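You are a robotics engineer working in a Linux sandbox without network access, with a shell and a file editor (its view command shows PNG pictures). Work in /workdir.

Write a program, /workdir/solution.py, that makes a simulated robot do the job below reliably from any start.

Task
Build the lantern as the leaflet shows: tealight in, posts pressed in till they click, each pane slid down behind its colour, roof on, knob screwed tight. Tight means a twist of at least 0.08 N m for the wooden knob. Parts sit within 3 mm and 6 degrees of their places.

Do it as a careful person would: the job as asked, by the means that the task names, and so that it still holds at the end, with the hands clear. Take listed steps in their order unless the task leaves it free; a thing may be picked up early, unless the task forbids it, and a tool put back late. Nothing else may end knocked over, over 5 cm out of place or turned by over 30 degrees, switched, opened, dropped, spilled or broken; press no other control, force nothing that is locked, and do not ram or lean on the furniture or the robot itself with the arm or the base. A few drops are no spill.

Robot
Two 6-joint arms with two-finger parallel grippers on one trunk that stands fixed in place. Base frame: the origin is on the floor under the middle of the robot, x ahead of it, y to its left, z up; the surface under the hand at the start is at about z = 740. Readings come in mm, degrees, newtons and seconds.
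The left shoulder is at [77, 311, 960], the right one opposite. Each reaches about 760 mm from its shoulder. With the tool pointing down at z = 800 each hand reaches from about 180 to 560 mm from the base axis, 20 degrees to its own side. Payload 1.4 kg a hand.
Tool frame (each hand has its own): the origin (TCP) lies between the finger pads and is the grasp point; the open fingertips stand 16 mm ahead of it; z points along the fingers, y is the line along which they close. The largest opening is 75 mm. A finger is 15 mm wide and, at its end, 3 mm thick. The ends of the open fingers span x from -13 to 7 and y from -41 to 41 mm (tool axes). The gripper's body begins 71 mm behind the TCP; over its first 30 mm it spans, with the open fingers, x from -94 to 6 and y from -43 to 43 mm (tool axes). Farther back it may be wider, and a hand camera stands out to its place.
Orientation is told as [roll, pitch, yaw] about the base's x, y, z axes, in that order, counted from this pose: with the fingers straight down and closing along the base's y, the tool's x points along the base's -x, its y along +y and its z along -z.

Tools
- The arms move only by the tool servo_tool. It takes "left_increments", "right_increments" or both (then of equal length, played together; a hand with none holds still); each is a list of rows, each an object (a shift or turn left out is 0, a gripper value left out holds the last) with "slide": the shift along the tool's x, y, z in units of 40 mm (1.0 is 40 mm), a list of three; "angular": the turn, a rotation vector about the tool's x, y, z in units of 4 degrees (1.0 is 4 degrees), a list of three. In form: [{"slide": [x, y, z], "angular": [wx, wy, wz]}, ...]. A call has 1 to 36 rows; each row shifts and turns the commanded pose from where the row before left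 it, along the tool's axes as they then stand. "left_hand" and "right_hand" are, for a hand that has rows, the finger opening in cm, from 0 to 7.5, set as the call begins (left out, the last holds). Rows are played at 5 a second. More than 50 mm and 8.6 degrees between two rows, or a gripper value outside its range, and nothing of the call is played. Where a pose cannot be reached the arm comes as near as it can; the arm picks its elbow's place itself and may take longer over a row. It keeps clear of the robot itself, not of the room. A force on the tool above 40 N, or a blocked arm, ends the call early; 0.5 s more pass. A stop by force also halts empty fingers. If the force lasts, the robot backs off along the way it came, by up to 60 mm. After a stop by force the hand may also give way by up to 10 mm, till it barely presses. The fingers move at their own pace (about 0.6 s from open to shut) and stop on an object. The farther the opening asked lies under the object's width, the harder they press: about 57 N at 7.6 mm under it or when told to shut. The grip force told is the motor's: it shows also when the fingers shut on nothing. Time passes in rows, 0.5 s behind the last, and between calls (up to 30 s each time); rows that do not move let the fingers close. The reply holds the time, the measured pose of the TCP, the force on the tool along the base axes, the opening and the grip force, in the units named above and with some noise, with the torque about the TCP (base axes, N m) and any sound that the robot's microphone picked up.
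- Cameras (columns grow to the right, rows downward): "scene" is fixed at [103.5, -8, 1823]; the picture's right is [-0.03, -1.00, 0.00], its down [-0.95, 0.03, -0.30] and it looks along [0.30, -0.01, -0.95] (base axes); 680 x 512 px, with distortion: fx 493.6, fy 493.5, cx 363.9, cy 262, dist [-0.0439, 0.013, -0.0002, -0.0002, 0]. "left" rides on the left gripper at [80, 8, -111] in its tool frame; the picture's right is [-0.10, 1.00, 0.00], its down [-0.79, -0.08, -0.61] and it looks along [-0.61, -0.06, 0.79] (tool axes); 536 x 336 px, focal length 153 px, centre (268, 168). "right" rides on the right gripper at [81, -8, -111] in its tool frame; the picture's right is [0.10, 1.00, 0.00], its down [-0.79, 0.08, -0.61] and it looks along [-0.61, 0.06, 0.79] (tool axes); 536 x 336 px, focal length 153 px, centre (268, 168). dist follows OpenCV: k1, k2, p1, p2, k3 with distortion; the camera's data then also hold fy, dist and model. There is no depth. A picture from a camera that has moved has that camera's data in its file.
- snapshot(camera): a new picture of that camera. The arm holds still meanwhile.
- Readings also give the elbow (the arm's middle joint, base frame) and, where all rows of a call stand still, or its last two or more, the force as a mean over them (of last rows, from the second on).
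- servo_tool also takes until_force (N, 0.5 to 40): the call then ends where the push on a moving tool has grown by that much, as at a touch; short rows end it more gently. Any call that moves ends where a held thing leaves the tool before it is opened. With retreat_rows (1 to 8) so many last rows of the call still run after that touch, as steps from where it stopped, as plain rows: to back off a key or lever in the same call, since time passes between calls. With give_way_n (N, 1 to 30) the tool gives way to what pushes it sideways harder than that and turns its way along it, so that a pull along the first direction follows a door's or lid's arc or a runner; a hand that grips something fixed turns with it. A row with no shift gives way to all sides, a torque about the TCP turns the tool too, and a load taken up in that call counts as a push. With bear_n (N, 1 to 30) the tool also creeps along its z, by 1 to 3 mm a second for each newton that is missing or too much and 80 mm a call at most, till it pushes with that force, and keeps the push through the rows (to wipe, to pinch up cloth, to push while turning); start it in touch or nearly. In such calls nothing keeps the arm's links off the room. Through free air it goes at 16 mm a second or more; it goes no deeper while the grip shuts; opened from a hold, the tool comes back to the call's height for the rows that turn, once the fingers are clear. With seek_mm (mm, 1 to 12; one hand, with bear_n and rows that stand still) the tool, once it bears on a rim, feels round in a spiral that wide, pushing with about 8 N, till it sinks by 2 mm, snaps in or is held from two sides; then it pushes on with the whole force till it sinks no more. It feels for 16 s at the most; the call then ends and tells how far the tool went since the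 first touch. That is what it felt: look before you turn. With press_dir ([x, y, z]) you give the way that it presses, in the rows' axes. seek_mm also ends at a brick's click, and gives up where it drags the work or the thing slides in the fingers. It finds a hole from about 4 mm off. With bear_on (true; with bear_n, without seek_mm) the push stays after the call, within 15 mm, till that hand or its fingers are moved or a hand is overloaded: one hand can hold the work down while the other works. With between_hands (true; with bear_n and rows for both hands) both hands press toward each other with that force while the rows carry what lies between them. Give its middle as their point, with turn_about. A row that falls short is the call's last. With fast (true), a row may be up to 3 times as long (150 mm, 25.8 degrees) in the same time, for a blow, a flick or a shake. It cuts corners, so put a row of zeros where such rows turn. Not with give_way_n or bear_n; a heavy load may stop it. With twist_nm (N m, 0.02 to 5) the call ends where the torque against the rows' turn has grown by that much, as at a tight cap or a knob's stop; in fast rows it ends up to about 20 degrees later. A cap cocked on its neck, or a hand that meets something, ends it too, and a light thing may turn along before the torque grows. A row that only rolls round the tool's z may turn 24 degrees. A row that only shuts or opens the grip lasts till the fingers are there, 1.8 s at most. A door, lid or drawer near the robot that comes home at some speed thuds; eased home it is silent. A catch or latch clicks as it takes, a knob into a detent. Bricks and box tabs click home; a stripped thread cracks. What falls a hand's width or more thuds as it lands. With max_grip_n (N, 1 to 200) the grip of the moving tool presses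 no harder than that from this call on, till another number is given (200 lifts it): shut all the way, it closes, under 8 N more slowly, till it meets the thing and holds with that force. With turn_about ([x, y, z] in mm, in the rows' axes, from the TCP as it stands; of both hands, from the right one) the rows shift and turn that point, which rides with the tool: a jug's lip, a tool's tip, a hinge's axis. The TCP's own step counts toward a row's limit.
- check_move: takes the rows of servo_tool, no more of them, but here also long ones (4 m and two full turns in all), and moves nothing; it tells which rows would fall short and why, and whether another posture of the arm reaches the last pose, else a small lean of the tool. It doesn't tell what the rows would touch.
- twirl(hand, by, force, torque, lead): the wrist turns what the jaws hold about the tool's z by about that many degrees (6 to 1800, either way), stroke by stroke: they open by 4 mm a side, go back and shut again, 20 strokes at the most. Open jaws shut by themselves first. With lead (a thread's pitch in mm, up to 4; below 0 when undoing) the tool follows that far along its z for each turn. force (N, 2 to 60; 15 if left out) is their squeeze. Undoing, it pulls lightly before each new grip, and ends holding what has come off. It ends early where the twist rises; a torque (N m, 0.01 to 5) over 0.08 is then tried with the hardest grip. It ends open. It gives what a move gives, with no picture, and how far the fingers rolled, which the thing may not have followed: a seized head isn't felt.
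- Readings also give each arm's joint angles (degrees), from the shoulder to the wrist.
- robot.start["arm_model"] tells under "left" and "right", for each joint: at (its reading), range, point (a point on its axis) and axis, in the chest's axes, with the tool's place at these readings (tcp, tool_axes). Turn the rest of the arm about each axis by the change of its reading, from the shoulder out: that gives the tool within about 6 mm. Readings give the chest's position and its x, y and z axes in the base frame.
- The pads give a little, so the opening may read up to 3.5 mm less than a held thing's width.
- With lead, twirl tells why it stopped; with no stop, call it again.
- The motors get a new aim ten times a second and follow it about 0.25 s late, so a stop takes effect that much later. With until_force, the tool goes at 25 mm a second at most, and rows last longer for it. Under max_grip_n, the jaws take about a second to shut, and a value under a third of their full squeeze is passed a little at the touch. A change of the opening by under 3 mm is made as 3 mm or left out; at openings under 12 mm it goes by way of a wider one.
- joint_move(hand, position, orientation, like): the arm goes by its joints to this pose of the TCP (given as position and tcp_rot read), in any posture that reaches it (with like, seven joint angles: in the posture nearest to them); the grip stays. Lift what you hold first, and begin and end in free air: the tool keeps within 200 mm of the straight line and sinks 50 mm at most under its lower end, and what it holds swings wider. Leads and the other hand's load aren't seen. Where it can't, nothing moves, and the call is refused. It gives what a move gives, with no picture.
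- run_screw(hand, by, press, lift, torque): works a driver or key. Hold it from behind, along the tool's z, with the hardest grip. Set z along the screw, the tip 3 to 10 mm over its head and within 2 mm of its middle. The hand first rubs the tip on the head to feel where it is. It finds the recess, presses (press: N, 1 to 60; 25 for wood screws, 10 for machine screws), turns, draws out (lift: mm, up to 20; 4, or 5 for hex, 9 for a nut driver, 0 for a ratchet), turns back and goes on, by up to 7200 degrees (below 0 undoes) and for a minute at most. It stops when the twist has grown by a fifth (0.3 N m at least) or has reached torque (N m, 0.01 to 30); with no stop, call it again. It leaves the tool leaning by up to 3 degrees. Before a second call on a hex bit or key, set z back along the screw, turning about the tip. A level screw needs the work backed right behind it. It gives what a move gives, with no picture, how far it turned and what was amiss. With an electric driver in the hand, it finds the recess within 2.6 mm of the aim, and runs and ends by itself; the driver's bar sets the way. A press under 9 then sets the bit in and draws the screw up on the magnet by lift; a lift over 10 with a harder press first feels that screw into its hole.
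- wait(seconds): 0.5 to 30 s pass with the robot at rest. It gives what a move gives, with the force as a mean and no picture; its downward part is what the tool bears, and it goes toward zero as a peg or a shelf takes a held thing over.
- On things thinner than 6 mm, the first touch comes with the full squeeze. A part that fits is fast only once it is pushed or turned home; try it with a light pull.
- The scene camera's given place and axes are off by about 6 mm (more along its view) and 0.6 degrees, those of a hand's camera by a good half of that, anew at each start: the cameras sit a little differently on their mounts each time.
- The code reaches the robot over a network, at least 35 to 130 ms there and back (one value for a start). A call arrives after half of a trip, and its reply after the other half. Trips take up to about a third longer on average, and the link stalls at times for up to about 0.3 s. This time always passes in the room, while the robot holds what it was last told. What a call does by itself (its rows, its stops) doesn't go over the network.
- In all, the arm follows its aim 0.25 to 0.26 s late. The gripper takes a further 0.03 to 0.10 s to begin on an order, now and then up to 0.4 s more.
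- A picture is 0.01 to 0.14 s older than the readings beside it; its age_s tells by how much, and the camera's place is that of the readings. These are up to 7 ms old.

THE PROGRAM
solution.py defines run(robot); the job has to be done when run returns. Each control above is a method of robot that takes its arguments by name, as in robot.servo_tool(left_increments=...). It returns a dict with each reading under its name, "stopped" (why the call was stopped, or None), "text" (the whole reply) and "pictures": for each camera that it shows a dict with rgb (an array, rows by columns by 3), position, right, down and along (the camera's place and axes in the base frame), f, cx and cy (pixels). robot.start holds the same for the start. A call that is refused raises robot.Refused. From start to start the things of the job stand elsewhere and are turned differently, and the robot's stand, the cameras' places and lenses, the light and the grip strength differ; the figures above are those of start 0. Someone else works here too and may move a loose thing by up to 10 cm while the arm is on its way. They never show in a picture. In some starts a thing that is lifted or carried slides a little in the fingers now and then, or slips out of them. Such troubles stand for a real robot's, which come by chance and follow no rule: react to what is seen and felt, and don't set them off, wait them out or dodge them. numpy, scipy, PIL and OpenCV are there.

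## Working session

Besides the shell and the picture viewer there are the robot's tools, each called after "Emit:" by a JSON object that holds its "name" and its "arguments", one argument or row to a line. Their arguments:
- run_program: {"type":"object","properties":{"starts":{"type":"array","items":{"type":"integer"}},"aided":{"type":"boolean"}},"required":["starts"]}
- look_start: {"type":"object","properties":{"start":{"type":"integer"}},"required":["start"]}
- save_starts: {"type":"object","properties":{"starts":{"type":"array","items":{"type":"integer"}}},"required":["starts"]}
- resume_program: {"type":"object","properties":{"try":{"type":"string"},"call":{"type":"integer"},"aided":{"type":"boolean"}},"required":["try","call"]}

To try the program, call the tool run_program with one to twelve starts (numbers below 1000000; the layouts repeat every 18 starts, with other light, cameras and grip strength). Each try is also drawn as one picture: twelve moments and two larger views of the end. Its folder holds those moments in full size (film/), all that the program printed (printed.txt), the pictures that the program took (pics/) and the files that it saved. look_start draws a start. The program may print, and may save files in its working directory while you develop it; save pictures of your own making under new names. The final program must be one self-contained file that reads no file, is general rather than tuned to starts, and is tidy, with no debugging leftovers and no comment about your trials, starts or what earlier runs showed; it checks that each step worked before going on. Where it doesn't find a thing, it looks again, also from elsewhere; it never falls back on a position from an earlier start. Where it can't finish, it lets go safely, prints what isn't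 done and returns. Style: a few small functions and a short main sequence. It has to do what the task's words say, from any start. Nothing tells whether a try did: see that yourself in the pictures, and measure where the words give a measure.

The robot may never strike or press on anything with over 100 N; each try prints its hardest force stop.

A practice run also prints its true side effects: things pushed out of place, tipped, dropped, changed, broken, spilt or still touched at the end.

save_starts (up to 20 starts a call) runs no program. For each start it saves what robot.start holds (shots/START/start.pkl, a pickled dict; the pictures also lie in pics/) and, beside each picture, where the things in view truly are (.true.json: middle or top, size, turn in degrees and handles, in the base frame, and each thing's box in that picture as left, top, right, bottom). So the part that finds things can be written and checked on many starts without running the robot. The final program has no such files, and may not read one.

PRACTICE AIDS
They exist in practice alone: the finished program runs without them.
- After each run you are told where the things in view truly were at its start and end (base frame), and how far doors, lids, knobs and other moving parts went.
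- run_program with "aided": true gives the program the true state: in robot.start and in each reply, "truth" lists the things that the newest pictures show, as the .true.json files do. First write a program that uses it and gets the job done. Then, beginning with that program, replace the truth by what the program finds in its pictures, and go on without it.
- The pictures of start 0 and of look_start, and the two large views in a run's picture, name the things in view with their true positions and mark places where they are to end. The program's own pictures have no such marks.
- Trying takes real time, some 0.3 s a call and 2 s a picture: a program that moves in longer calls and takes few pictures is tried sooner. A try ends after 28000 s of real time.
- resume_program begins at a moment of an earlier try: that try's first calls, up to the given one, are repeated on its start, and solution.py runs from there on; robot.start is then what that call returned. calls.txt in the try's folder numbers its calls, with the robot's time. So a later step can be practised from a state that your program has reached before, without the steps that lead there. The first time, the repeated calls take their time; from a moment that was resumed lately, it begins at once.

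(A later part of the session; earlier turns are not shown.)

```bash
cd /workdir; ls; ls src tmp | head -120; wc -l src/[a-g]_*.py tmp/solution_059.py solution.py; diff -r src tmp/src_058 | head -20
```

```text
dev
pics
runs
shots
solution.py
src
start0
tmp
src:
a_geo.py
b_vis.py
c_kit.py
d_arm.py
e_find.py
f_job.py
lv.py
mk.sh
odd.py
offline.py
plantest.py
replay.py
sub.py
z_dev.py

tmp:
E.pkl
a.png
b.png
cal.pkl
cal.py
cal2.pkl
cal2.py
calset.py
calset2.py
conf.py
drift.py
ed.py
exp_knob.py
ff.py
fills.py
flip.py
g_004_start1_left.png
g_004_start1_right.png
g_004_start9_left.png
g_004_start9_right.png
homes.py
ik.py
jumps.py
k.py
k1.txt
k2.txt
kcol.pkl
kcol.py
kcol2.py
kcol3.py
knobs.py
kv.py
lagq.py
lying.py
m0.png
m1.png
m2.png
mc.py
mc1.txt
mc2.txt
mc3.txt
mont.py
o.py
p1.txt
p2.txt
press.py
redo.py
replay.py
respot.py
roofs.py
seat.py
sh.py
short.py
solution_059.py
src_020
src_030
src_034
src_036
src_045
src_048
src_056
src_058
stalls.py
stiff.py
stiff2.py
stop.py
t.py
t1.py
t2.py
tab.py
track.py
v1.py
v2.py
w_left_w0.png
w_left_w16.png
w_left_w30.png
w_left_w50.png
w_left_w75.png
w_right_w0.png
w_right_w16.png
w_right_w30.png
w_right_w50.png
w_right_w75.png
why.py
why2.py
x1.py
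x2.py
x_base.py
x_drop.py
x_knob.py
x_post.py
x_seek.py
z.py
z0.png
z1.png
   102 src/a_geo.py
   199 src/b_vis.py
   123 src/c_kit.py
   331 src/d_arm.py
   261 src/e_find.py
   386 src/f_job.py
  1402 tmp/solution_059.py
  1527 solution.py
  4331 total
```

```bash
cd /workdir/src; cat mk.sh; cat a_geo.py b_vis.py c_kit.py
```

```text
#!/bin/bash
# mk.sh [checkpoint path] [experiment file] : development build;  mk.sh final : clean build
cd /workdir/src
if [ "$1" = final ]; then cat [a-g]_*.py > ../solution.py
else (cat [a-g]_*.py z_dev.py; echo "RESUME = '$1'"; [ -n "$2" ] && cat $2) > ../solution.py; fi
python -c "import ast;ast.parse(open('/workdir/solution.py').read())" && wc -l ../solution.py
"""Builds the lantern: tealight in, posts clicked home, panes behind their colours, roof on, knob screwed tight.

The hands' readings are off by millimetres and degrees, so every picture of a hand's camera is matched against a
model of the kit. That tells where the hand truly is, where the parts lie and how they sit in the fingers.
"""
from contextlib import suppress
from dataclasses import dataclass
from functools import lru_cache
from operator import itemgetter

import cv2
import numpy as np
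from scipy.linalg import block_diag
from scipy.optimize import linear_sum_assignment
from scipy.spatial import ConvexHull
from scipy.spatial.transform import Rotation


class Trouble(Exception):
    """A step did not work out."""


# ------------------------------------------------------------------ geometry (mm, degrees, 4 x 4 poses)

DOWN = np.diag([-1.0, 1.0, -1.0])
first = itemgetter(0)


def rot(vector):
    return Rotation.from_rotvec(vector, degrees=True).as_matrix()


def pose(R=np.eye(3), p=(0, 0, 0)):
    T = np.eye(4)
    T[:3, :3], T[:3, 3] = R, p
    return T


def shift(x=0, y=0, z=0):
    return pose(p=(x, y, z))


def spin(degrees):
    return pose(rot([0, 0, degrees]))


def pitch(degrees):
    return pose(rot([0, degrees, 0]))


def nudge(x):
    """The pose for a shift and a rotation vector, or one pose for each row of them."""
    T = np.tile(np.eye(4), x.shape[:-1] + (1, 1))
    T[..., :3, :3], T[..., :3, 3] = rot(x[..., 3:]), x[..., :3]
    return T


def inv(T):
    return pose(T[:3, :3].T, -T[:3, :3].T @ T[:3, 3])


def gap(A, B):
    """Shift and turn from pose A to pose B, along A's axes."""
    D = inv(A) @ B
    return np.r_[D[:3, 3], Rotation.from_matrix(D[:3, :3]).as_rotvec(degrees=True)]


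def apply(T, points):
    return np.asarray(points, float) @ T[:3, :3].T + T[:3, 3]


def norm(v):
    return np.linalg.norm(v, axis=-1)


def unit(v):
    return v / (norm(v)[..., None] + 1e-9)


def grid(*axes):
    return np.stack(np.meshgrid(*axes, indexing="ij"), -1).reshape(-1, len(axes)).astype(float)


def variances(*deviations):
    return np.diag(np.square(deviations, dtype=float))


def tool(yaw, lean, p=(0, 0, 0)):
    """Fingers down, leaned forward about the closing line, then turned about the vertical."""
    return pose(rot([0, 0, yaw]) @ rot([0, -lean, 0]) @ DOWN, p)


def box(centre, size):
    return grid(*[(-.5, .5)] * 3) * size + centre


def lathe(*rings, n=24):
    """Points of a round body, given as (radius, height) pairs."""
    a = np.arange(n) * 2 * np.pi / n
    return np.vstack([np.c_[r * np.cos(a), r * np.sin(a), np.full(n, z)] for r, z in rings])


# ------------------------------------------------------------------ shapes and pictures

# Each material's red, green and blue, and how far its hue and its brightness may stray.
COLOURS = {name: np.array(values) for name, values in dict(
    red=(145, 35, 27, .15, .8), green=(43, 105, 52, .10, .8), blue=(38, 58, 125, .12, .8),
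    yellow=(175, 137, 20, .09, .7), slate=(92, 92, 90, .05, .7), inlay=(205, 165, 100, .05, .5),
    wood=(150, 116, 75, .05, .6), shaded_wood=(110, 85, 55, .06, 1.1),
    walnut=(48, 33, 22, .09, .75), shaded_walnut=(36, 24, 15, .10, 1.0),
    brass=(120, 85, 26, .075, .9), copper=(125, 76, 27, .085, .9), wax=(185, 152, 58, .055, .8),
    finger=(38, 36, 33, .07, .75)).items()}


def edge_samples(hull, step):
    """Along a convex hull's edges: place, step to the next sample and the normals of the two faces."""
    for face, others in enumerate(hull.neighbors):
        for corner, other in enumerate(others):
            n1, n2 = hull.equations[[face, other], :3]
            if face < other and n1 @ n2 < 0.9999:
                a, b = hull.points[np.delete(hull.simplices[face], corner)]
                n = min(int(np.ceil(norm(b - a) / step - 0.07)), 50)
                yield from (np.concatenate([a + (b - a) * (k + .5) / n, (b - a) / n, n1, n2]) for k in range(n))


class Shape:
    """Convex pieces (points, colour, kind) with samples along their edges.

    A "body" shows its outline and hides what is behind it; a "patch" is flat paint,
    a "line" a thin painted line, and a "block" only hides and stands in the way.
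    """

    def __init__(self, *pieces, step=3.0, glare=0.0, plain=False, swell=0.3):
        self.solids, drawn, rim = [], [], []
        self.swell = swell      # by about this many pixels, blur and shine may set its outline off all round
        self.plain = plain      # all of one colour: no edge shows against the shape itself
        self.glare = glare      # a shiny face that is seen more flatly than this only mirrors the room
        for points, colour, kind in pieces:
            solid = kind in ("body", "block")
            hull = ConvexHull(points if solid else np.vstack([points, points + [0, 0, 0.01]]))
            samples = list(edge_samples(hull, step))
            if solid:
                self.solids.append(np.unique(hull.equations.round(4), axis=0))
                rim += [*points, *[s[:3] for s in samples[::2]]]
            if kind != "block":
                drawn += [np.r_[s, points.mean(0), COLOURS[colour], kind == "line"] for s in samples]
        drawn, self.rim = np.reshape(drawn, (-1, 21)), np.array(rim)
        self.point, self.along, self.n1, self.n2, self.inside = np.split(drawn[:, :15], 5, axis=1)
        self.colour, self.line = drawn[:, 15:20], drawn[:, 20] > 0
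        self.middle, self.size = (self.rim.max(0) + self.rim.min(0)) / 2, np.ptp(self.rim, axis=0)

    def hides(self, eye, points):
        """Which points lie behind this shape, seen from the eye (all in the shape's frame)."""
        hidden, end = np.zeros(len(points), bool), 1 - 3 / norm(points - eye)
        for planes in self.solids:
            rate = (points - eye) @ planes[:, :3].T + 1e-9
            t = -(planes[:, :3] @ eye + planes[:, 3] + 0.05) / rate
            hidden |= np.where(rate < 0, t, 0).max(1).clip(0) < np.minimum(np.where(rate > 0, t, 1).min(1), end)
        return hidden

    def distance(self, points, far=60.0):
        """About how near the nearest of the points comes; below 0 it is inside."""
        points = points[(np.abs(points - self.middle) < self.size / 2 + far).all(1)]
        if not len(points):
            return far
        return min((points @ planes[:, :3].T + planes[:, 3]).max(1).min() for planes in self.solids)


def clearance(a, A, b, B):
    """The gap between shape a at pose A and shape b at pose B."""
    return min(b.distance(apply(inv(B) @ A, a.rim)), a.distance(apply(inv(A) @ B, b.rim)))


def likeness(rgb, colour):
    """1 where a pixel has this material's hue, in light or shade; towards 0 elsewhere."""
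    total, wanted = rgb.sum(-1) + 15, colour[..., :3].sum(-1) + 15
    hue = norm((rgb + 5) / total[..., None] - (colour[..., :3] + 5) / wanted[..., None])
    return 1 / (1 + (hue / colour[..., 3]) ** 4 + (np.log(total / wanted) / colour[..., 4]) ** 4)


class View:
    """One picture of a hand's camera: "read" is the camera's pose as told, T its true pose in the kit's frame."""

    def __init__(self, picture, gain=1.0):
        self.rgb = (picture["rgb"] * gain).astype(np.float32)
        self.light = ((self.rgb / 255 + 0.055) / 1.055) ** 2.4
        self.f, self.centre = picture["f"], np.array([picture["cx"], picture["cy"]]) - 0.5
        axes = np.array([picture["right"], picture["down"], picture["along"]]).T
        self.read = pose(Rotation.from_matrix(axes).as_matrix(), picture["position"])
        self.T, self.blockers, self.maps = self.read, [], {}

    def pixels(self, points):
        return points[..., :2] / np.maximum(points[..., 2:], 1.0) * self.f + self.centre

    def sample(self, image, uv):
        flat = uv.reshape(-1, uv.shape[-2], 2).astype(np.float32)
        out = cv2.remap(image, flat[..., 0], flat[..., 1], cv2.INTER_LINEAR, borderMode=cv2.BORDER_REPLICATE)
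        return out.reshape(uv.shape[:-1] + image.shape[2:])

    def like(self, colour):
        """The picture's likeness to a material, a little blurred."""
        if tuple(colour) not in self.maps:
            self.maps[tuple(colour)] = cv2.GaussianBlur(likeness(self.rgb, colour).astype(np.float32), (0, 0), 1)
        return self.maps[tuple(colour)]

    def shows(self, points, but=None):
        """Which points (camera frame) are in the picture and not behind a known thing."""
        uv = self.pixels(points)
        seen = (points[:, 2] > 20) & (uv > 3).all(1) & (uv < np.array(self.rgb.shape[1::-1]) - 4).all(1)
        for owner, shape, T in self.blockers:
            if owner is not but and seen.any():
                back = inv(T)
                seen[seen] = ~shape.hides(back[:3, 3], apply(back, points[seen]))
        return seen

    def mask(self, points):
        """Look for no edges in front of these points (kit frame)."""
        points = apply(inv(self.T), points)
        self.blockers.append((self, Shape((np.vstack([0.2 * points, 0.3 * points]), None, "block")), np.eye(4)))

    def outline(self, shape, T, owner):
        """The shape's visible outline samples at pose T (camera frame): index, inward normal, weight."""
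        eye = inv(T)[:3, 3]
        ray = unit(shape.point - eye)
        index = np.flatnonzero(((ray * shape.n1).sum(1) + shape.glare) * ((ray * shape.n2).sum(1) + shape.glare) < 0)
        index = index[self.shows(apply(T, shape.point[index]), owner) & ~shape.hides(eye, shape.point[index])]
        if shape.plain:
            across = unit(np.cross(ray[index], shape.along[index]))
            across *= np.sign((across * (shape.point - shape.inside)[index]).sum(1))[:, None]
            index = index[~shape.hides(eye, eye + 3 * (shape.point[index] + across - eye))]
        point, along = apply(T, shape.point[index]), shape.along[index] @ T[:3, :3].T
        step = self.pixels(point + along / 2) - self.pixels(point - along / 2)
        normal = unit(step[:, ::-1] * [1, -1])
        inward = self.pixels(point + unit(apply(T, shape.inside[index]) - point)) - self.pixels(point)
        return index, normal * np.sign((normal * inward).sum(1))[:, None], np.minimum(norm(step) / 3, 1)

    def edges(self, uv, normal, colour, line, reach):
        """How far along each normal the piece's edge lies, and how clearly it shows (0 to 1)."""
        s = np.arange(-reach - 2.5, reach + 2.51, 0.5)
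        at = uv[:, None] + s[:, None] * normal[:, None]
        light, like = self.sample(self.light, at), likeness(self.sample(self.rgb, at), colour[:, None])
        level = light[:, 4:-4]
        step = norm(light[:, 6:-2] - light[:, 2:-6])
        ridge = (level - (light[:, 7:-1] + light[:, 1:-7]) / 2).sum(2)
        size = np.where(line[:, None], ridge, step)
        fits = np.where(line[:, None], 1, like[:, 8:] * (1 - 0.8 * like[:, :-8]))
        score = (fits * np.clip(size / (norm(level) + 0.01), 0, 0.5) * np.exp(-.5 * (s[4:-4] / reach) ** 2))[:, 1:-1]
        score *= (size[:, 1:-1] >= size[:, :-2]) & (size[:, 1:-1] >= size[:, 2:])
        k, i = score.argmax(1) + 1, np.arange(len(uv))
        a, b, c = size[i, k - 1], size[i, k], size[i, k + 1]
        offset = s[k + 4] + 0.25 * np.clip((a - c) / np.minimum(a - 2 * b + c, -1e-9), -1, 1)
        return offset, np.clip((score.max(1) - 0.03) / 0.15, 0, 1)


def fit(terms, prior, x, reaches=(4, 3, 2, 1.5, 1.5), doubt=0.0):
    """Move parameters x until the outlines lie on the pictures' edges.

    terms(x) lists (view, shape, pose in the camera, owner); prior is the covariance of x.
    One more parameter lets all outlines swell or shrink a little.
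    Returns x, its covariance and the share of the outline that was found, less a little for an unlikely x.
    """
    known, x = np.linalg.inv(block_diag(prior, terms(x)[0][1].swell ** 2)), np.r_[x, 0]
    for reach in reaches:
        moved = [terms(x[:-1] + 0.01 * e) for e in np.eye(len(prior))]
        rows = [np.zeros((0, len(x) + 3))]
        for n, (view, shape, T, owner) in enumerate(terms(x[:-1])):
            index, normal, weight = view.outline(shape, T, owner)
            if len(index):
                point = shape.point[index]
                uv = view.pixels(apply(T, point))
                offset, clear = view.edges(uv, normal, shape.colour[index], shape.line[index], reach)
                slope = [((view.pixels(apply(m[n][2], point)) - uv) * normal).sum(1) / 0.01 for m in moved]
                filled = ~shape.line[index]
                rows.append(np.c_[offset - x[-1] * filled, clear, weight, np.array(slope).T, filled])
        rows = np.vstack(rows)
        (offset, clear, weight), J, dx = rows[:, :3].T, rows[:, 3:], np.zeros(len(x))
        for scale in (2, 1.5, 1, 1, 1, 1):
            w = clear * weight / (1 + ((offset - J @ dx) / (scale * reach / 4.5)) ** 2) / 0.5 ** 2
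            information = J.T @ (J * w[:, None]) + known
            dx = np.linalg.solve(information, J.T @ (w * offset) - known @ x)
        x = x + dx
    found = weight * np.minimum(1.3 * clear, 1) * (np.abs(offset - J @ dx) < 0.8)
    share = found.sum() / (weight.sum() + 3) - max(x @ known @ x - 6, 0) * doubt
    return x[:-1], np.linalg.inv(information)[:-1, :-1], share


def search(view, shape, T, candidates, owner):
    """How well each candidate pose (camera frame, turned much like T) has the shape's colours inside its outline."""
    index, normal, weight = view.outline(shape, T, owner)
    keep = np.flatnonzero(~shape.line[index])
    keep = keep[::1 + len(keep) // 150]
    index, normal, weight = index[keep], normal[keep], weight[keep]
    uv = view.pixels(shape.point[index] @ candidates[:, :3, :3].transpose(0, 2, 1) + candidates[:, None, :3, 3])
    score = np.zeros(len(candidates))
    for colour in np.unique(shape.colour[index], axis=0):
        own = (shape.colour[index] == colour).all(1)
        inside, outside = (view.sample(view.like(colour), uv[:, own] + side * normal[own]) for side in (2, -2))
        score += (inside - outside).clip(0) @ weight[own]
    return score / (weight.sum() + 3)


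# ------------------------------------------------------------------ the kit and the hand
# The kit's frame stays with the board. Its origin is the middle of the lantern base's top as first seen;
# z is up and x points away from the robot.

TABLE_HEIGHT = 740.0                # about, in the robot's frame
BOARD_TOP, TABLE_TOP = -20.0, -29.0
SOCKET = 44.15                      # the posts stand at +-SOCKET in x and y
BAR = 57.3                          # the middle of a colour bar
PANE_COLOURS = ("red", "green", "blue", "yellow")
POST_RACK = [(68.0, 135.0 + 60 * k) for k in range(4)]
PANE_RACK = [(55.2, -160.0), (55.2, -270.0), (-45.0, -165.0), (-45.0, -275.0)]

BOARD = Shape((box([0, 0.5, -24.5], [209.7, 800, 9]), "shaded_wood", "body"),
              (box([0, 0.5, BOARD_TOP], [209.7, 800, 0]), "wood", "patch"),
              (box([68.2, 226, -13.9], [35.7, 221, 12.2]), "walnut", "body"),
              *[(box([x, y, -12.2], [19.6, 79.5, 15.6]), "walnut", "body") for x, y in PANE_RACK])
# What the hands keep off: the table, the leaflet behind the board and the room beyond the board's left end.
SURROUNDINGS = Shape(
    (box([0, 0, TABLE_TOP - 30], [1400, 1800, 60]), None, "block"),
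    (np.vstack([box([255, 40, TABLE_TOP], [250, 420, 0]), box([340, 40, 240], [80, 420, 0])]), None, "block"),
    (box([-50, 650, 0], [360, 290, 80]), None, "block"))
TRUNK = Shape((box([0, 0, 1000], [220, 800, 800]), None, "block"))     # in the robot's frame


def base_shape(sides):
    """The slate base; sides names its colour bars counter-clockwise from +x."""
    pieces = [(box([0, 0, -10], [136, 136, 20]), "slate", "body"), (lathe((22.8, 0.2), n=48), "inlay", "line")]
    for k, colour in enumerate(sides):
        pieces += [(apply(spin(90 * k), box([BAR, 0, 0.2], [16, 60, 0])), colour, "patch"),
                   (apply(spin(90 * k), box([SOCKET, SOCKET, 0.2], [14, 14, 0])), "inlay", "line")]
    return Shape(*pieces)


def ground(points):
    """The height of the base, the board or the table under these points."""
    off = np.abs(points[..., :2])
    return np.select([(off < 68).all(-1), (off < BOARD.size[:2] / 2).all(-1)], [0, BOARD_TOP], TABLE_TOP)


@dataclass
class Kind:
    """How one kind of part looks and is handled; poses are in the part's frame, with z along its axis."""
    shape: Shape
    colour: str
    symmetry: float     # it looks the same after this turn about its axis
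    rests: list         # the attitudes in which it may be found
    grips: list         # the tool's poses for holding it, the better ones first
    width: float        # the fingers' opening as they hold it
    opening: float      # and as they come and go
    squeeze: float      # N
    entry: float        # this high above its place it first meets it
    lift: float = 36.0  # the fingers come and go straight up, by this much
    tilt: float = 2.0   # how far it may lean at rest
    spare: tuple = ()   # more grips, which only serve to move it about while it lies


def turned(step, end, attitude=np.eye(4)):
    return [spin(a) @ attitude for a in np.arange(0, end, step)]


def across(heights, back):
    """Grips across a lying part at these points of its axis, with the TCP so far short of it."""
    return [tool(0, lean, (0, 0, z)) @ shift(z=-back) @ spin(roll)
            for z in heights for lean in (90, 65, 115, 45, 135) for roll in (0, 180)]


TEALIGHT = Kind(
    Shape((lathe((19.5, 0), (19.5, 14.5)), "wax", "block"), (lathe((18.9, 14.6), n=32), "wax", "patch"), swell=1),
    "wax", 20, [np.eye(4)], [tool(0, 25, (-5, 0, 23)), tool(0, 12, (-2, 0, 23)), tool(0, 35, (-7, 0, 22.4))],
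    width=38, opening=62, squeeze=15, entry=5, tilt=12)
POST = Kind(
    Shape((box([0, 0, 50], [16, 16, 100]), "brass", "body"),
          (box([0, 0, -4], [10, 10, 8]), "brass", "body"), plain=True),
    "brass", 90, turned(15, 360, pitch(90)),
    [tool(0, lean, (-2, 0, 68)) for lean in (50, 40, 60)]
    + [tool(0, lean, (-10, 0, z)) @ spin(roll) for roll in (0, 180) for lean, z in ((65, 72), (78, 78), (90, 86))],
    width=15.3, opening=30, squeeze=200, entry=9, lift=56, spare=across((50, 75, 25), 11))
PANES = {colour: Kind(
    Shape((box([0, 0, 49], [3, 78, 98]), colour, "body"), glare=0.12),
    colour, 180, turned(15, 360, pitch(90)),
    [tool(90, lean, (0, y, z))
     for lean, y, z in ((35, 0, 72), (43, 6, 72), (57, 15, 80), (27, -3, 72), (63, 15.5, 86), (18, -8, 72))],
    width=2.1, opening=30, squeeze=200, entry=100, lift=50) for colour in PANE_COLOURS}
ROOF = Kind(
    Shape((np.vstack([box([0, 0, 3.5], [114, 114, 7]), box([0, 0, 29], [34, 34, 0])]), "copper", "body"),
          (lathe((15, 29), (15, 47)), "copper", "body"),
          (lathe((2.5, 47), (2.5, 57), n=8), "copper", "block"), glare=0.28),
    "copper", 90, turned(10, 90),
    [spin(yaw) @ tool(0, 50, (-4, 0, 44)) for yaw in (0, 20, -20, 45)],
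    width=28.6, opening=55, squeeze=200, entry=6)
KNOB = Kind(
    Shape((lathe((13, 0), (13, 14)), "shaded_walnut", "body"),
          (lathe(*[(13 * np.cos(a), 21 + 13 * np.sin(a)) for a in np.radians(range(-30, 90, 15))]),
           "shaded_walnut", "body"), plain=True),
    "walnut", 15, [np.eye(4)] + turned(15, 360, pitch(90)),
    [tool(0, 40, (-3, 0, 19.5)), tool(0, 60, (-6, 0, 14)), tool(0, 75, (-6, 0, 12)), tool(0, 88, (-6, 0, 11)),
     tool(0, 90, (-6, 0, 19)) @ spin(180), tool(0, 88, (-12, 0, 13)), tool(0, 90, (-12, 0, 17)) @ spin(180)],
    width=25, opening=39, squeeze=30, entry=3, spare=across([21], 7))

# A finger's cross-sections: z, front x, back x, inner y and outer y (beyond half the opening).
FINGER = np.array([[15.5, 5.1, -5.3, 0.1, 3.1], [5, 5.5, -14.8, 0.1, 4.4], [-6, 5.9, -23.7, 0.3, 5.7],
                   [-23, 7.1, -38.1, 1.2, 10.2], [-40, 7, -52.1, 2, 17.9], [-60, 8, -72, 2.5, 24.5],
                   [-71, 8, -92, 2.5, 25]])


def finger_pieces(opening, kind, grow=0.0, sections=FINGER):
    cuts = np.array([[[front + grow, inner - grow, z], [front + grow, outer + grow, z],
                      [back - grow, inner - grow, z], [back - grow, inner + grow + .5, z]]
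                     for z, front, back, inner, outer in sections]) + [0, opening / 2, grow]
    return [(np.vstack(pair) * [1, side, 1], "finger", kind) for side in (1, -1) for pair in zip(cuts, cuts[1:])]


@lru_cache(None)
def hand_shape(opening, camera_side=0):
    """The hand as it hides things from its own camera or, with that camera and its stalk, as it takes up room."""
    body = [box([-44, 0, -86], [104, 100, 42]), box([-45, 0, -180], [76, 76, 160])]
    if camera_side:
        camera = np.array([86.7, 8.7 * camera_side, -119.7])
        body += [apply(pitch(-37.7), box(0, 28)) + camera, np.vstack([box(camera, 14), box([-20, 0, -130], 14)])]
    fingers = finger_pieces(opening, "block", 0 if camera_side else 1.5)
    return Shape(*fingers, *[(points, None, "block") for points in body], step=5)
```

```bash
cd /workdir/src; cat d_arm.py e_find.py
```

```text
# ------------------------------------------------------------------ the arms

DETOURS = [(0, 0, 40), (0, 0, 80), (-50, 0, 40), (-50, 0, 100), (0, 50, 50), (-110, 0, 50), (-40, -50, 50), (0, 0, 140)]
STIFFNESS = np.array([4.5, 4.5, 10, 0.23, 0.21, 0.18])      # of the joints, in N m a degree


class Kinematics:
    JOINTS = [0, 1, 3, 4, 5, 6]

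    def __init__(self, start, side):
        model, chest = start["arm_model"][side], np.array(start["chest position"])
        self.at, self.range, self.point, self.axis = (np.array(model[k], float)[self.JOINTS]
                                                      for k in ("at", "range", "point", "axis"))
        self.point, self.axis = self.point + chest, unit(self.axis)
        self.range[2, 0] = 20       # the arm never straightens its elbow more than this
        self.easy = self.range + [12, -12]
        self.home = pose(Rotation.from_matrix(np.array(model["tool_axes"]).T).as_matrix(), chest + model["tcp"])

    def forward(self, q):
        """The tool's pose, and how it shifts and turns along its own axes for a degree of each joint."""
        T, points, axes = np.eye(4), [], []
        for point, axis, R in zip(self.point, self.axis, rot(self.axis * (q - self.at)[:, None])):
            points.append(apply(T, point))
            axes.append(T[:3, :3] @ axis)
            T = T @ pose(R, point - R @ point)
        T = T @ self.home
        shifts = np.radians(np.cross(axes, T[:3, 3] - np.array(points)))
        return T, np.hstack([shifts @ T[:3, :3], np.array(axes) @ T[:3, :3]]).T

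    def solve(self, goal, q):
        """Joint angles for a pose and the degrees left to the nearest limit (below 0: out of reach)."""
        scale = np.array([1, 1, 1, 4, 4, 4.0])
        for _ in range(20):
            T, J = self.forward(q)
            error, J = gap(T, goal) * scale, J * scale[:, None]
            if norm(error) < 0.1:
                return q, min((q - self.range[:, 0]).min(), (self.range[:, 1] - q).min())
            for _ in range(2):      # the second time without the joints that stand at their limits
                step = np.linalg.solve(J.T @ J + 0.05 * np.eye(6), J.T @ error)
                J = J * (np.clip(q + step, *self.range.T) != q)
            q = np.clip(q + step * 30 / max(30, np.abs(step).max()), *self.range.T)
        return q, -norm(error)


class Drift:
    """Learns how the true tool pose differs from its reading: joint offsets, a misplaced kit and a smooth rest."""

    def __init__(self):
        self.seen = []

    @staticmethod
    def causes(T, J):
        R, kit = T[:3, :3], np.zeros((6, 6))
        kit[:3, :3], kit[3:, 3:] = R.T, R.T
        kit[:3, 3:] = R.T @ np.radians(np.cross(np.eye(3), T[:3, 3])).T
        return np.hstack([J * [1, 1, 1.2, 2, 2, 3], kit * [12, 12, 5, .3, .3, 3], np.diag([1.5, 1.5, 1.5, .5, .5, .5])])

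    @staticmethod
    def covariance(q1, causes1, q2, causes2):
        near = np.exp(-.5 * (norm(q1[:, None] - q2) / 30) ** 2)
        return causes1 @ causes2.T + np.kron(near, variances(1, 1, 1, .2, .2, .2))

    def add(self, q, causes, error, spread):
        self.seen = self.seen[:4] + self.seen[4:][-45:] + [(q, causes, error, spread)]
        q, causes, error, spread = zip(*self.seen)
        self.q, self.all_causes = np.array(q), np.vstack(causes)
        play = np.r_[np.full(len(q) - 1, 0.4), 0.15] ** 2
        noise = block_diag(*spread) + np.kron(np.diag(play), variances(1, 1, 1, .25, .25, .25))
        self.inverse = np.linalg.inv(self.covariance(self.q, self.all_causes, self.q, self.all_causes) + noise)
        self.weights = self.inverse @ np.concatenate(error)

    def predict(self, q, causes):
        own = self.covariance(q[None], causes, q[None], causes)
        if not self.seen:
            return np.zeros(6), own
        cross = self.covariance(q[None], causes, self.q, self.all_causes)
        return cross @ self.weights, own - cross @ self.inverse @ cross.T


class Arm:
    """One arm and its camera. Poses given to it are true poses in the kit's frame."""

    def __init__(self, robot, side, bench):
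        self.robot, self.side, self.bench = robot, side, bench
        self.sign = 1 if side == "left" else -1
        self.kin, self.drift = Kinematics(robot.start, side), Drift()
        self.clicked = False
        self.note(robot.start)
        self.command, self.opening, self.gains = self.reading, 75, []
        self.mount = self.given_mount = inv(self.reading) @ View(robot.start["pictures"][side]).read

    def note(self, reply):
        turn = Rotation.from_euler("xyz", reply[self.side + "_tcp_rot"], degrees=True).as_matrix()
        self.reading = pose(turn @ DOWN, reply[self.side + "_position"])
        self.q = np.array(reply[self.side + "_joint angles"])[Kinematics.JOINTS]
        self.width, self.reply = reply[self.side + "_grip_width"], reply
        self.clicked |= "snap" in reply.get("text", "")

    def estimate(self, reading, q):
        """The reading in the kit's frame, what may set the tool off it, and by how much (mean and covariance)."""
        T = inv(self.bench.frame) @ reading
        causes = Drift.causes(T, self.kin.forward(q)[1])
        return (T, causes) + self.drift.predict(q, causes)

    def truly(self, reading, q):
        T, _, error, _ = self.estimate(reading, q)
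        return T @ nudge(error)

    @property
    def T(self):
        return self.truly(self.reading, self.q)

    @property
    def lag(self):
        """How far the tool stays above its aim: friction, and whatever it bears on."""
        return self.reading[2, 3] - self.command[2, 3]

    @property
    def other(self):
        return self.bench.right if self is self.bench.left else self.bench.left

    @property
    def load(self):
        return next((part for part in self.bench.parts if part.carrier is self), None)

    def aim(self, goal):
        """The reading at which the tool truly is at the goal, its joint angles and their margin."""
        reading, q = self.bench.frame @ goal, self.kin.at
        for _ in range(3):
            q, margin = self.kin.solve(reading, q)
            if margin < -60:
                break
            reading = self.bench.frame @ goal @ inv(nudge(self.estimate(reading, q)[2]))
        return reading, q, margin

    def room(self, T, opening, but=None, load=None):
        """How far the hand at pose T, and its load, stay from everything else."""
        own = [(hand_shape(round(opening), self.sign), T)] + ([(load.shape, T @ load.local)] if load else [])
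        things = [(SURROUNDINGS, np.eye(4)), (TRUNK, inv(self.bench.frame))]
        things += [(p.shape, p.T) for p in self.bench.known() if p not in (but, load)]
        other = hand_shape(round(self.other.width), -self.sign), self.other.T
        return min(min(clearance(*mine, *other) - 25, *[clearance(*mine, *thing) for thing in things]) for mine in own)

    def effort(self, goals, opening, but=None, slack=0):
        """How awkward these poses are, from want of room or of reach; infinite where they cannot be had."""
        room = margin = 30
        for goal in goals:
            room = min(room, self.room(goal, opening, but) + slack)
            margin = min(margin, self.aim(goal)[2] + slack) if room > -1 else 0
            if margin < 2:
                return np.inf
        return 6 * np.exp(-room / 2.5) + 15 / margin

    def play(self, waypoints, step=30.0, turn=7.0, rest=0, **options):
        """Run the commanded pose through the waypoints (readings) in straight pieces."""
        path = [self.command]
        for goal in waypoints:
            start, d = path[-1], gap(path[-1], goal)
            n = int(np.ceil(max(norm(d[:3]) / step, norm(d[3:]) / turn, 1e-3)))
            for k in range(n):      # the robot takes a row in tenths of a mm and hundredths of a degree
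                row = gap(path[-1], start @ nudge(d * (k + 1) / n))
                path.append(path[-1] @ nudge(np.r_[row[:3].round(1), row[3:].round(2)]))
        path += [path[-1]] * rest
        options[self.side + "_hand"] = self.opening / 10
        for k in range(0, len(path) - 1, 36):
            part = path[k:k + 37]
            rows = [{"slide": (d[:3] / 40).tolist(), "angular": (d[3:] / 4).tolist()} for d in map(gap, part, part[1:])]
            try:
                reply = self.robot.servo_tool(**{self.side + "_increments": rows}, **options)
            except self.robot.Refused as refusal:
                raise Trouble(f"a move of the {self.side} arm was refused ({refusal})") from None
            self.note(reply)
            self.other.note(reply)
            short = "out of reach" in reply["text"]
            self.command = self.reading if short or reply["stopped"] else part[-1]
            if short or reply["stopped"] and "twist_nm" not in options:
                raise Trouble(f"the {self.side} arm " + ("cannot reach its aim" if short else "met something"))

    def line(self, *goals, **options):
        self.play([self.aim(goal)[0] for goal in goals], **options)

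    def swing(self, q):
        """Go by the joints, so that every pose on the way is within reach."""
        steps = np.linspace(self.q, q, int(np.abs(q - self.q).max() / 6) + 2)[1:]
        self.play([self.kin.forward(s)[0] for s in steps], step=45, turn=8.4)

    def scout(self, stops):
        """Along a way through these joint angles: the stretch, the pose and the lacking share of the wanted room."""
        stretch, steps = zip(*[(k + 1, q) for k, (a, b) in enumerate(zip(stops, stops[1:]))
                               for q in np.linspace(a, b, int(np.abs(b - a).max() / 3) + 2)])
        path = np.array([self.truly(self.kin.forward(q)[0], q) for q in steps])
        room = np.array([self.room(T, max(self.opening, self.width), load=self.load) for T in path])
        wanted = np.minimum(*[room[k] - 2 + 0.2 * norm(path[:, :3, 3] - path[k, :3, 3]) for k in (0, -1)]).clip(max=20)
        return stops, stretch, path, ((wanted - room) / wanted.clip(5)).clip(0)

    def travel(self, goal):
        """Go to the goal directly or, where things stand in the way, over and round them."""
        _, end, margin = self.aim(goal)
        stops, stretch, path, lack = self.scout([self.q, end])
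        for _ in range(3):
            ways, k = [(stops, stretch, path, lack)], lack.argmax()
            for x, y, z in DETOURS:
                if ways[-1][-1].max() > 0.1:
                    via = np.clip(self.aim(shift(x, y * self.sign, z) @ path[k])[1], *self.kin.easy.T)
                    ways.append(self.scout(stops[:stretch[k]] + [via] + stops[stretch[k]:]))
            stops, stretch, path, lack = min(ways, key=lambda way: norm(way[-1].clip(0.1) - 0.1))
        if margin < 0 or lack.max() > 0.6:
            raise Trouble(f"the {self.side} arm finds no free way")
        for q in stops[1:]:
            self.swing(q)

    def settle(self, goal, within=0.7):
        """Trim the command until friction no longer keeps the tool off the goal, but force nothing."""
        for _ in range(3):
            error, lead = gap(self.T, goal), gap(self.reading, self.command)
            if max(norm(error[:3]), norm(error[3:])) > within and norm(lead[:3]) < 9:
                self.play([self.command @ nudge(0.7 * error)])

    def lead(self, force):
        """By how much the command must lead, along the tool's axes, for the soft joints to push with this force."""
        J = self.kin.forward(self.q)[1]
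        return J @ (np.degrees(J[:3].T @ self.T[:3, :3].T @ force) / 1000 / STIFFNESS)

    def ease(self):
        """Stop pushing."""
        if norm(gap(self.command, self.reading)) > 0.1:
            self.play([self.reading], step=5)

    def fingers(self, opening, **options):
        self.opening = opening
        self.play([], rest=5, **options)

    def snapshot(self):
        view = View(self.robot.snapshot(camera=self.side)["pictures"][self.side], np.median(self.gains or [1], axis=0))
        self.reading = view.read @ inv(self.given_mount)
        return view

    def find_fingers(self, views):
        """The camera sits a little off its given place: measure by how much from the fingers' outline."""
        fingers = Shape(*finger_pieces(self.width, "body", sections=FINGER[:5]), step=2, plain=True)
        given, y = inv(self.given_mount), self.width / 2 + 4
        inside = apply(given, grid([-20, -10, 0], [-y, y], [-35, -25]))     # their colour, as this camera shows it
        fingers.colour[:, :3] = np.median(np.vstack([view.sample(view.rgb, view.pixels(inside)) for view in views]), 0)
        tries = grid(*[np.arange(-8, 8.1, 1.6)] * 2, np.arange(-18, 18.1, 3), [0], [0], [0])
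        x = tries[sum(search(view, fingers, given, nudge(tries) @ given, self) for view in views).argmax(), :3]
        x, _, found = fit(lambda x: [(view, fingers, shift(*x) @ given, self) for view in views], variances(3, 3, 6), x)
        self.mount = self.given_mount @ shift(*-x)
        return found > 0.45

    def furnish(self, view, camera):
        """Give a picture its camera's pose, and tell it what may hide things in it."""
        view.T, hands = camera, {self: inv(self.mount), self.other: inv(camera) @ self.other.T}
        view.blockers = [(arm, hand_shape(round(arm.width)), T) for arm, T in hands.items()]
        view.blockers += [(p, p.shape, hands[p.carrier] @ p.local if p.carrier in hands else inv(camera) @ p.T)
                          for p in self.bench.known()]

    def locate(self, view):
        """Find where the camera and the lantern's base stand from the kit's edges, and learn from it."""
        T, causes, error, spread = self.estimate(self.reading, self.q)
        board, base, x = self.bench.board, self.bench.base, np.zeros(9)
        prior = block_diag(4 * spread + variances(1, 1, 1, .3, .3, .3), base.spread)

        def camera(x):
            return T @ nudge(error + x[:6]) @ self.mount

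        def base_pose(x):
            return base.T @ shift(x[6], x[7]) @ spin(x[8])

        def terms(x):
            return [(view, BOARD, inv(camera(x)), board), (view, base.shape, inv(camera(x)) @ base_pose(x), base)]

        self.furnish(view, camera(x))
        if np.trace(spread[3:, 3:]) > 1:
            turns = nudge(grid([0], [0], [0], *[np.arange(-7, 7.1)] * 2, np.arange(-6, 6.1, 2)))
            best = turns[sum(search(view, shape, P, turns @ P, owner) for _, shape, P, owner in terms(x)).argmax()]
            x[:6] = gap(T, camera(x) @ inv(best) @ inv(self.mount)) - error
            x = fit(terms, prior, x, (7, 6, 5, 4))[0]
            self.furnish(view, camera(x))
        x, spread, view.found = fit(terms, prior, x)
        if view.found > 0.35:
            self.drift.add(self.q, causes, error + x[:6], spread[:6, :6])
            base.local, base.spread = base_pose(x), spread[6:, 6:] + variances(.3, .3, .2)
        self.furnish(view, self.T @ self.mount)
        return view

    def balance(self, view):
        """The board's wood tells this camera's colour cast and brightness."""
        wood = apply(inv(view.T), grid(np.arange(-90, 91, 15), np.arange(-390, 391, 15), [BOARD_TOP]))
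        wood = view.pixels(wood[view.shows(wood)])
        if len(wood) > 60 and view.found > 0.35:
            gain = COLOURS["wood"][:3] / np.median(view.sample(view.rgb, wood), 0)
            self.gains.append(gain * np.median(self.gains or [1], axis=0))

    def look(self):
        view = self.locate(self.snapshot())
        self.balance(view)
        return view


class Part:
    """A thing that rides with its carrier (the base or a hand) or stands free; its pose is None till it is found."""

    def __init__(self, name, shape, T=None, kind=None, home=None):
        self.name, self.shape, self.kind, self.home = name, shape, kind, home
        self.carrier, self.local, self.spread = None, T, variances(1, 1, 1, 1, 1, 1)
        self.source = self.grip = None      # where and how it was last taken

    @property
    def T(self):
        return self.carrier.T @ self.local if self.carrier else self.local

    @property
    def is_pane(self):
        return self.kind.colour in PANE_COLOURS

    def put(self, T, carrier=None):
        self.carrier, self.local = carrier, inv(carrier.T) @ T if carrier else T


class Bench:
    """The two arms and what is known of the kit."""

    def __init__(self, robot):
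        self.frame, self.parts = np.eye(4), []
        self.board, self.base = Part("board", BOARD, np.eye(4)), None
        self.left, self.right = Arm(robot, "left", self), Arm(robot, "right", self)

    def known(self):
        return [part for part in [self.board, self.base] + self.parts if part.local is not None]


# ------------------------------------------------------------------ finding things

SURE = 0.4      # a thing is there when this share of its outline shows
LOOKOUTS = [(10, 340), (0, 440), (-20, 220), (-100, 330), (0, 40)]     # these views cover one arm's side of the table
DRAWS = np.random.default_rng(0).normal(size=(2000, 6)) * np.linspace(0, 2, 2000)[:, None]


def base_in(view, height):
    """The base's frame and its bar colours, from four patches at this height round a square of the right size."""
    spots = []
    for colour in PANE_COLOURS:
        _, _, stats, middles = cv2.connectedComponentsWithStats((view.like(COLOURS[colour]) > 0.3).astype(np.uint8))
        middles = middles[1:][stats[1:, cv2.CC_STAT_AREA] >= 8][:20]
        rays = np.c_[(middles - view.centre) / view.f, np.ones(len(middles))] @ view.T[:3, :3].T
        spots.append(view.T[:3, 3] + rays * (height - view.T[2, 3]) / np.minimum(rays[:, 2:], -1e-3))
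    if min(map(len, spots)) == 0:
        return None
    picks = grid(*[range(len(s)) for s in spots]).astype(int)
    points = np.stack([s[picks[:, k]] for k, s in enumerate(spots)], 1)
    spokes = (points - points.mean(1, keepdims=True)) @ [1, 1j, 0]
    yaw = np.angle((spokes ** 4).sum(1)) / 4
    side = np.round((np.angle(spokes) - yaw[:, None]) / (np.pi / 2)).astype(int) % 4
    error = np.abs(spokes - BAR * np.exp(1j * (yaw[:, None] + side * np.pi / 2))).max(1)
    error[(np.sort(side) != np.arange(4)).any(1)] = np.inf
    k = error.argmin()
    if error[k] > 14:
        return None
    return shift(*points[k].mean(0)) @ spin(np.degrees(yaw[k])), [PANE_COLOURS[i] for i in np.argsort(side[k])]


def match(views, part, T, spread, frame=None):
    """The pose near T in which the part fits the pictures best: (share of its outline found, pose, covariance).

    Shifts and turns count along the axes of the frame, by default level ones through the part's middle.
    """
    frame = shift(*apply(T, part.shape.middle)) if frame is None else frame
    tries = DRAWS @ np.linalg.cholesky(spread).T

    def moved(x):
        return frame @ nudge(x) @ inv(frame) @ T

    def terms(x):
        return [(view, part.shape, inv(view.T) @ moved(x), part) for view in views]

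    score = sum(search(view, part.shape, P, inv(view.T) @ moved(tries), part) for view, _, P, _ in terms(tries[0]))
    near, best = (fit(terms, spread, tries[k], doubt=0.012) for k in (0, score.argmax()))
    x, spread, found = best if best[2] > near[2] + 0.05 else near
    return found, moved(x), spread


def recheck(views, part, T, narrow, wide, frame=None):
    """Like match, but stay close to T unless the pictures clearly show the part elsewhere."""
    kept, moved = (match(views, part, T, spread, frame) for spread in (narrow, wide))
    return moved if moved[0] > kept[0] + 0.1 else kept


def follow_base(view, base):
    """The base is loose as well: go by its bars where they show it clearly better than its last place does."""
    seen = base_in(view, 0)
    if seen and 6 < norm(gap(base.T, seen[0])) < 130:
        old, new = (match([view], base, T, variances(3, 3, .1, .1, .1, 3)) for T in (base.T, seen[0]))
        if new[0] > max(old[0] + 0.2, SURE):
            base.local, base.spread = new[1], variances(2, 2, 2)


def resting(part, attitude, place):
    """The part's pose when it lies in this attitude with its middle over the place."""
    x, y, _ = place - apply(attitude, part.shape.middle)
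    return shift(x, y, ground(place) - apply(attitude, part.shape.rim)[:, 2].min()) @ attitude


def guess(view, part):
    """Poses on the ground that suit a picture, best first: patches of the part's colour, tried in every attitude."""
    xs, ys, size = np.arange(-220, 141, 5), np.arange(-600, 601, 5), np.median(part.shape.size)
    places = grid(xs, ys, [0])
    places[:, 2] = ground(places) + 12
    points = apply(inv(view.T), places)
    beyond = points * (1 + 10 / (view.T[2, 3] - places[:, 2:]))     # where the same rays all but meet the ground
    like = view.sample(view.like(COLOURS[part.kind.colour]), view.pixels(points))
    like *= view.shows(beyond, part) & (norm(points) < 400)
    narrow, wide = (cv2.GaussianBlur(like.reshape(len(xs), -1), (0, 0), size / k).ravel() for k in (20, 6))
    patches, guesses = narrow - wide, []
    offsets = nudge(grid(*[np.linspace(-1, 1, 13) * (10 + size / 6)] * 2, *[[0]] * 4))
    for _ in range(5):
        place = places[patches.argmax()]
        patches[norm(places - place) < size] = -1
        for attitude in part.kind.rests:
            tries = offsets @ resting(part, attitude, place)
            score = search(view, part.shape, inv(view.T) @ tries[len(tries) // 2], inv(view.T) @ tries, part)
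            guesses.append((score.max(), tries[score.argmax()]))
    return [T for _, T in sorted(guesses, key=first, reverse=True)]


def spot(view, part, likely, least):
    """Search a picture for a loose part. Once it has been handled, it may also have come to lie on top of something."""
    def has_room(T):
        return all(clearance(part.shape, shift(z=9) @ T, shape, view.T @ P) > -2
                   for owner, shape, P in view.blockers if owner is not part)

    spread, handled, guesses = variances(4, 4, 2, part.kind.tilt, part.kind.tilt, 6), part.source is not None, []
    for T in guess(view, part):
        ray = view.T[:3, 3] - apply(T, part.shape.middle)
        ray /= ray[2]
        for P in [shift(*ray * z) @ T for z in ((0, 8, 16) if handled else (0,))]:
            if len(guesses) < 6 and has_room(P):
                propped = block_diag(np.outer(ray, ray) * 36, variances(7, 7, 0))
                guesses.append(match([view], part, P, spread + handled * propped))
                break
    matches = [match([view], part, T, spread) for T in likely] + [m for m in guesses if has_room(m[1])]
    found, T, spread = max(matches, key=first, default=(0, None, None))
    if found > least:
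        part.put(T)
        part.spread = spread
    return found > least


def sight(camera, part):
    """The direction from the part to the camera, along the part's axes."""
    return unit(apply(inv(part.T), camera[:3, 3]) - part.shape.middle)


def edge_on(camera, part):
    """A pane that is seen from its edge tells next to nothing of where it is."""
    return part.is_pane and abs(sight(camera, part)[0]) < 0.24


def dazzles(view, part):
    """A lying post may mirror the lamp, and then shows white."""
    green = view.sample(view.rgb, view.pixels(apply(inv(view.T) @ part.T, part.shape.rim)))[:, 1]
    return part.kind is POST and abs(part.T[2, 2]) < 0.5 and np.mean(green > 190) > 0.08


def confirm(view, part):
    """May a part still be about where it was? If so, take over what the picture adds."""
    if edge_on(view.T, part):
        return True
    spread = part.spread + variances(1, 1, .7, .5, .5, .5)
    found, T, spread = recheck([view], part, part.T, spread, spread + variances(4, 4, .7, 2, 2, 3))
    if found > SURE:
        part.put(T, part.carrier)
        part.spread = spread
    return found > SURE or dazzles(view, part)


def look_at(arm, part, point, distance, yaw):
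    """Take a picture that shows the point clear of the fingers, from about this distance and direction."""
    choices = []
    for turn, lean in grid(np.arange(-90, 91, 30), (10, 25, 40, 55)):
        camera = tool(turn, lean) @ arm.mount
        goal = tool(turn, lean, point - apply(camera, unit(np.array([0, -0.3, 1])) * distance))
        effort = arm.effort([goal], arm.width) + abs(turn - yaw) / 60 + lean / 30
        if part.local is not None:      # a pane is best seen on its face, and a post's peg from the side
            camera = goal @ arm.mount
            effort += 9 * edge_on(camera, part) + 6 * (part.kind is POST) * abs(sight(camera, part)[2])
        choices.append((effort, goal))
    effort, goal = min(choices, key=first)
    if effort == np.inf:
        raise Trouble(f"the {arm.side} camera cannot get there")
    arm.travel(goal)
    return arm.look()


def observe(arm, from_front=False):
    """Hold this hand clear of the lantern, where its camera sees the other hand's work from another side."""
    yaw, x, y = (-78, -215, 80) if from_front else (-65, -70, 190)
    goal = tool(yaw * arm.sign, 56, (x, y * arm.sign, 200))
    if norm(gap(arm.T, goal)) > 20:
        arm.travel(goal)
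        arm.fingers(0)


def on_side(arm, point):
    """Is the point on this arm's side of the table, or at the lantern between the sides?"""
    return point[1] * arm.sign > -75


def seek(arm, part, likely, yaw, least):
    """Look for a part from one place after another, and then once more from close by. Was it found?"""
    places = [apply(T, part.shape.middle) for T in likely if on_side(arm, T[:3, 3])]
    for place in places + [np.array([x, y * arm.sign, BOARD_TOP]) for x, y in LOOKOUTS]:
        with suppress(Trouble):
            if spot(look_at(arm, part, place, 270, yaw), part, likely, SURE):
                close = look_at(arm, part, apply(part.T, part.shape.middle), 140 + part.shape.size.max() / 2, yaw)
                if spot(close, part, [part.T], least):
                    return True
        part.put(None)
    return False


def find(arm, part):
    """Search this arm's side and, for a part that may have fallen, the other side too; then again, from elsewhere."""
    likely = [T for T in (part.T, part.source) if T is not None]
    part.put(None)
    for yaw, least in ((0, 0.65 if part.kind is POST else 0.5), (-45, SURE)):
        for seeker in [arm] if part.source is None else [arm, arm.other]:
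            observe(seeker.other)
            if seek(seeker, part, likely, yaw * seeker.sign, least):
                return
    raise Trouble(f"the {part.name} is nowhere to be seen")


def find_base(bench):
    """Look down with both hands till the base shows, and get to know their cameras on the way."""
    arms, views = (bench.right, bench.left), {}
    stations = (-30, 380, 220), (-10, 400, 130), (-40, 340, 150), (0, 330, 200), (-20, 430, 170)
    for k, (yaw, x, y) in enumerate(stations):
        for arm in arms:
            arm.swing(arm.aim(tool(yaw * arm.sign, 25, (x, y * arm.sign, 950)))[1])
            views.setdefault(arm, [View(arm.robot.start["pictures"][arm.side])]).append(arm.snapshot())
        seen = [base for arm in arms for view in views[arm][1:] if (base := base_in(view, TABLE_HEIGHT - TABLE_TOP))]
        if k > 0 and seen and all([arm.find_fingers(views[arm]) for arm in arms]):
            break
    if not seen:
        raise Trouble("the lantern's base is nowhere to be seen")
    return seen[-1]


def kit_parts(sides):
    """The parts in the leaflet's order, each with its place on the base. Posts and panes come in the board's racks."""
    corners = [(1, -1), (1, 1), (-1, -1), (-1, 1)]
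    posts = [Part("post", POST.shape, shift(x, y, -8), POST, shift(i * SOCKET, j * SOCKET, -1))
             for (x, y), (i, j) in zip(POST_RACK, corners)]
    slots = [shift(x, y, BOARD_TOP) @ pitch(2.7) for x, y in PANE_RACK]
    panes = [Part(colour + " pane", PANES[colour].shape, slot, PANES[colour], spin(90 * k) @ shift(SOCKET))
             for k, (colour, slot) in enumerate(zip(sides, slots))]
    return [Part("tealight", TEALIGHT.shape, None, TEALIGHT, shift(z=-5)), *posts, *panes,
            Part("roof", ROOF.shape, None, ROOF, shift(z=94)), Part("knob", KNOB.shape, None, KNOB, shift(z=141))]


def scan(arm):
    """Three pictures of this arm's half of the board; they teach how far its readings are off."""
    views = []
    for yaw, lean, x, y, z in ((-25, 10, -100, 150, 220), (-50, 35, -40, 140, 170), (10, 30, -70, 200, 190)):
        arm.swing(arm.aim(tool(yaw * arm.sign, lean, (x, y * arm.sign, z)))[1])
        views.append(arm.look())
    if not arm.drift.seen:
        raise Trouble("the board cannot be made out")
    return views


def sort_panes(panes, views):
    """See which colour stands in which rack."""
    def score(pane, owner):
        seen = [(view, inv(view.T) @ owner.T) for view in views]
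        return sum(search(view, pane.shape, T, T[None], owner)[0] for view, T in seen)

    slots, scores = [pane.T for pane in panes], [[score(pane, owner) for owner in panes] for pane in panes]
    for pane, k in zip(panes, linear_sum_assignment(scores, maximize=True)[1]):
        pane.put(slots[k])


def survey(bench):
    """Find the base and learn how the kit is laid out round it."""
    bench.frame, sides = find_base(bench)
    bench.base = Part("base", base_shape(sides), np.eye(4))
    bench.base.spread = variances(1, 1, 1)
    bench.parts = kit_parts(sides)
    scan(bench.left)
    sort_panes([part for part in bench.parts if part.is_pane], scan(bench.right))
```

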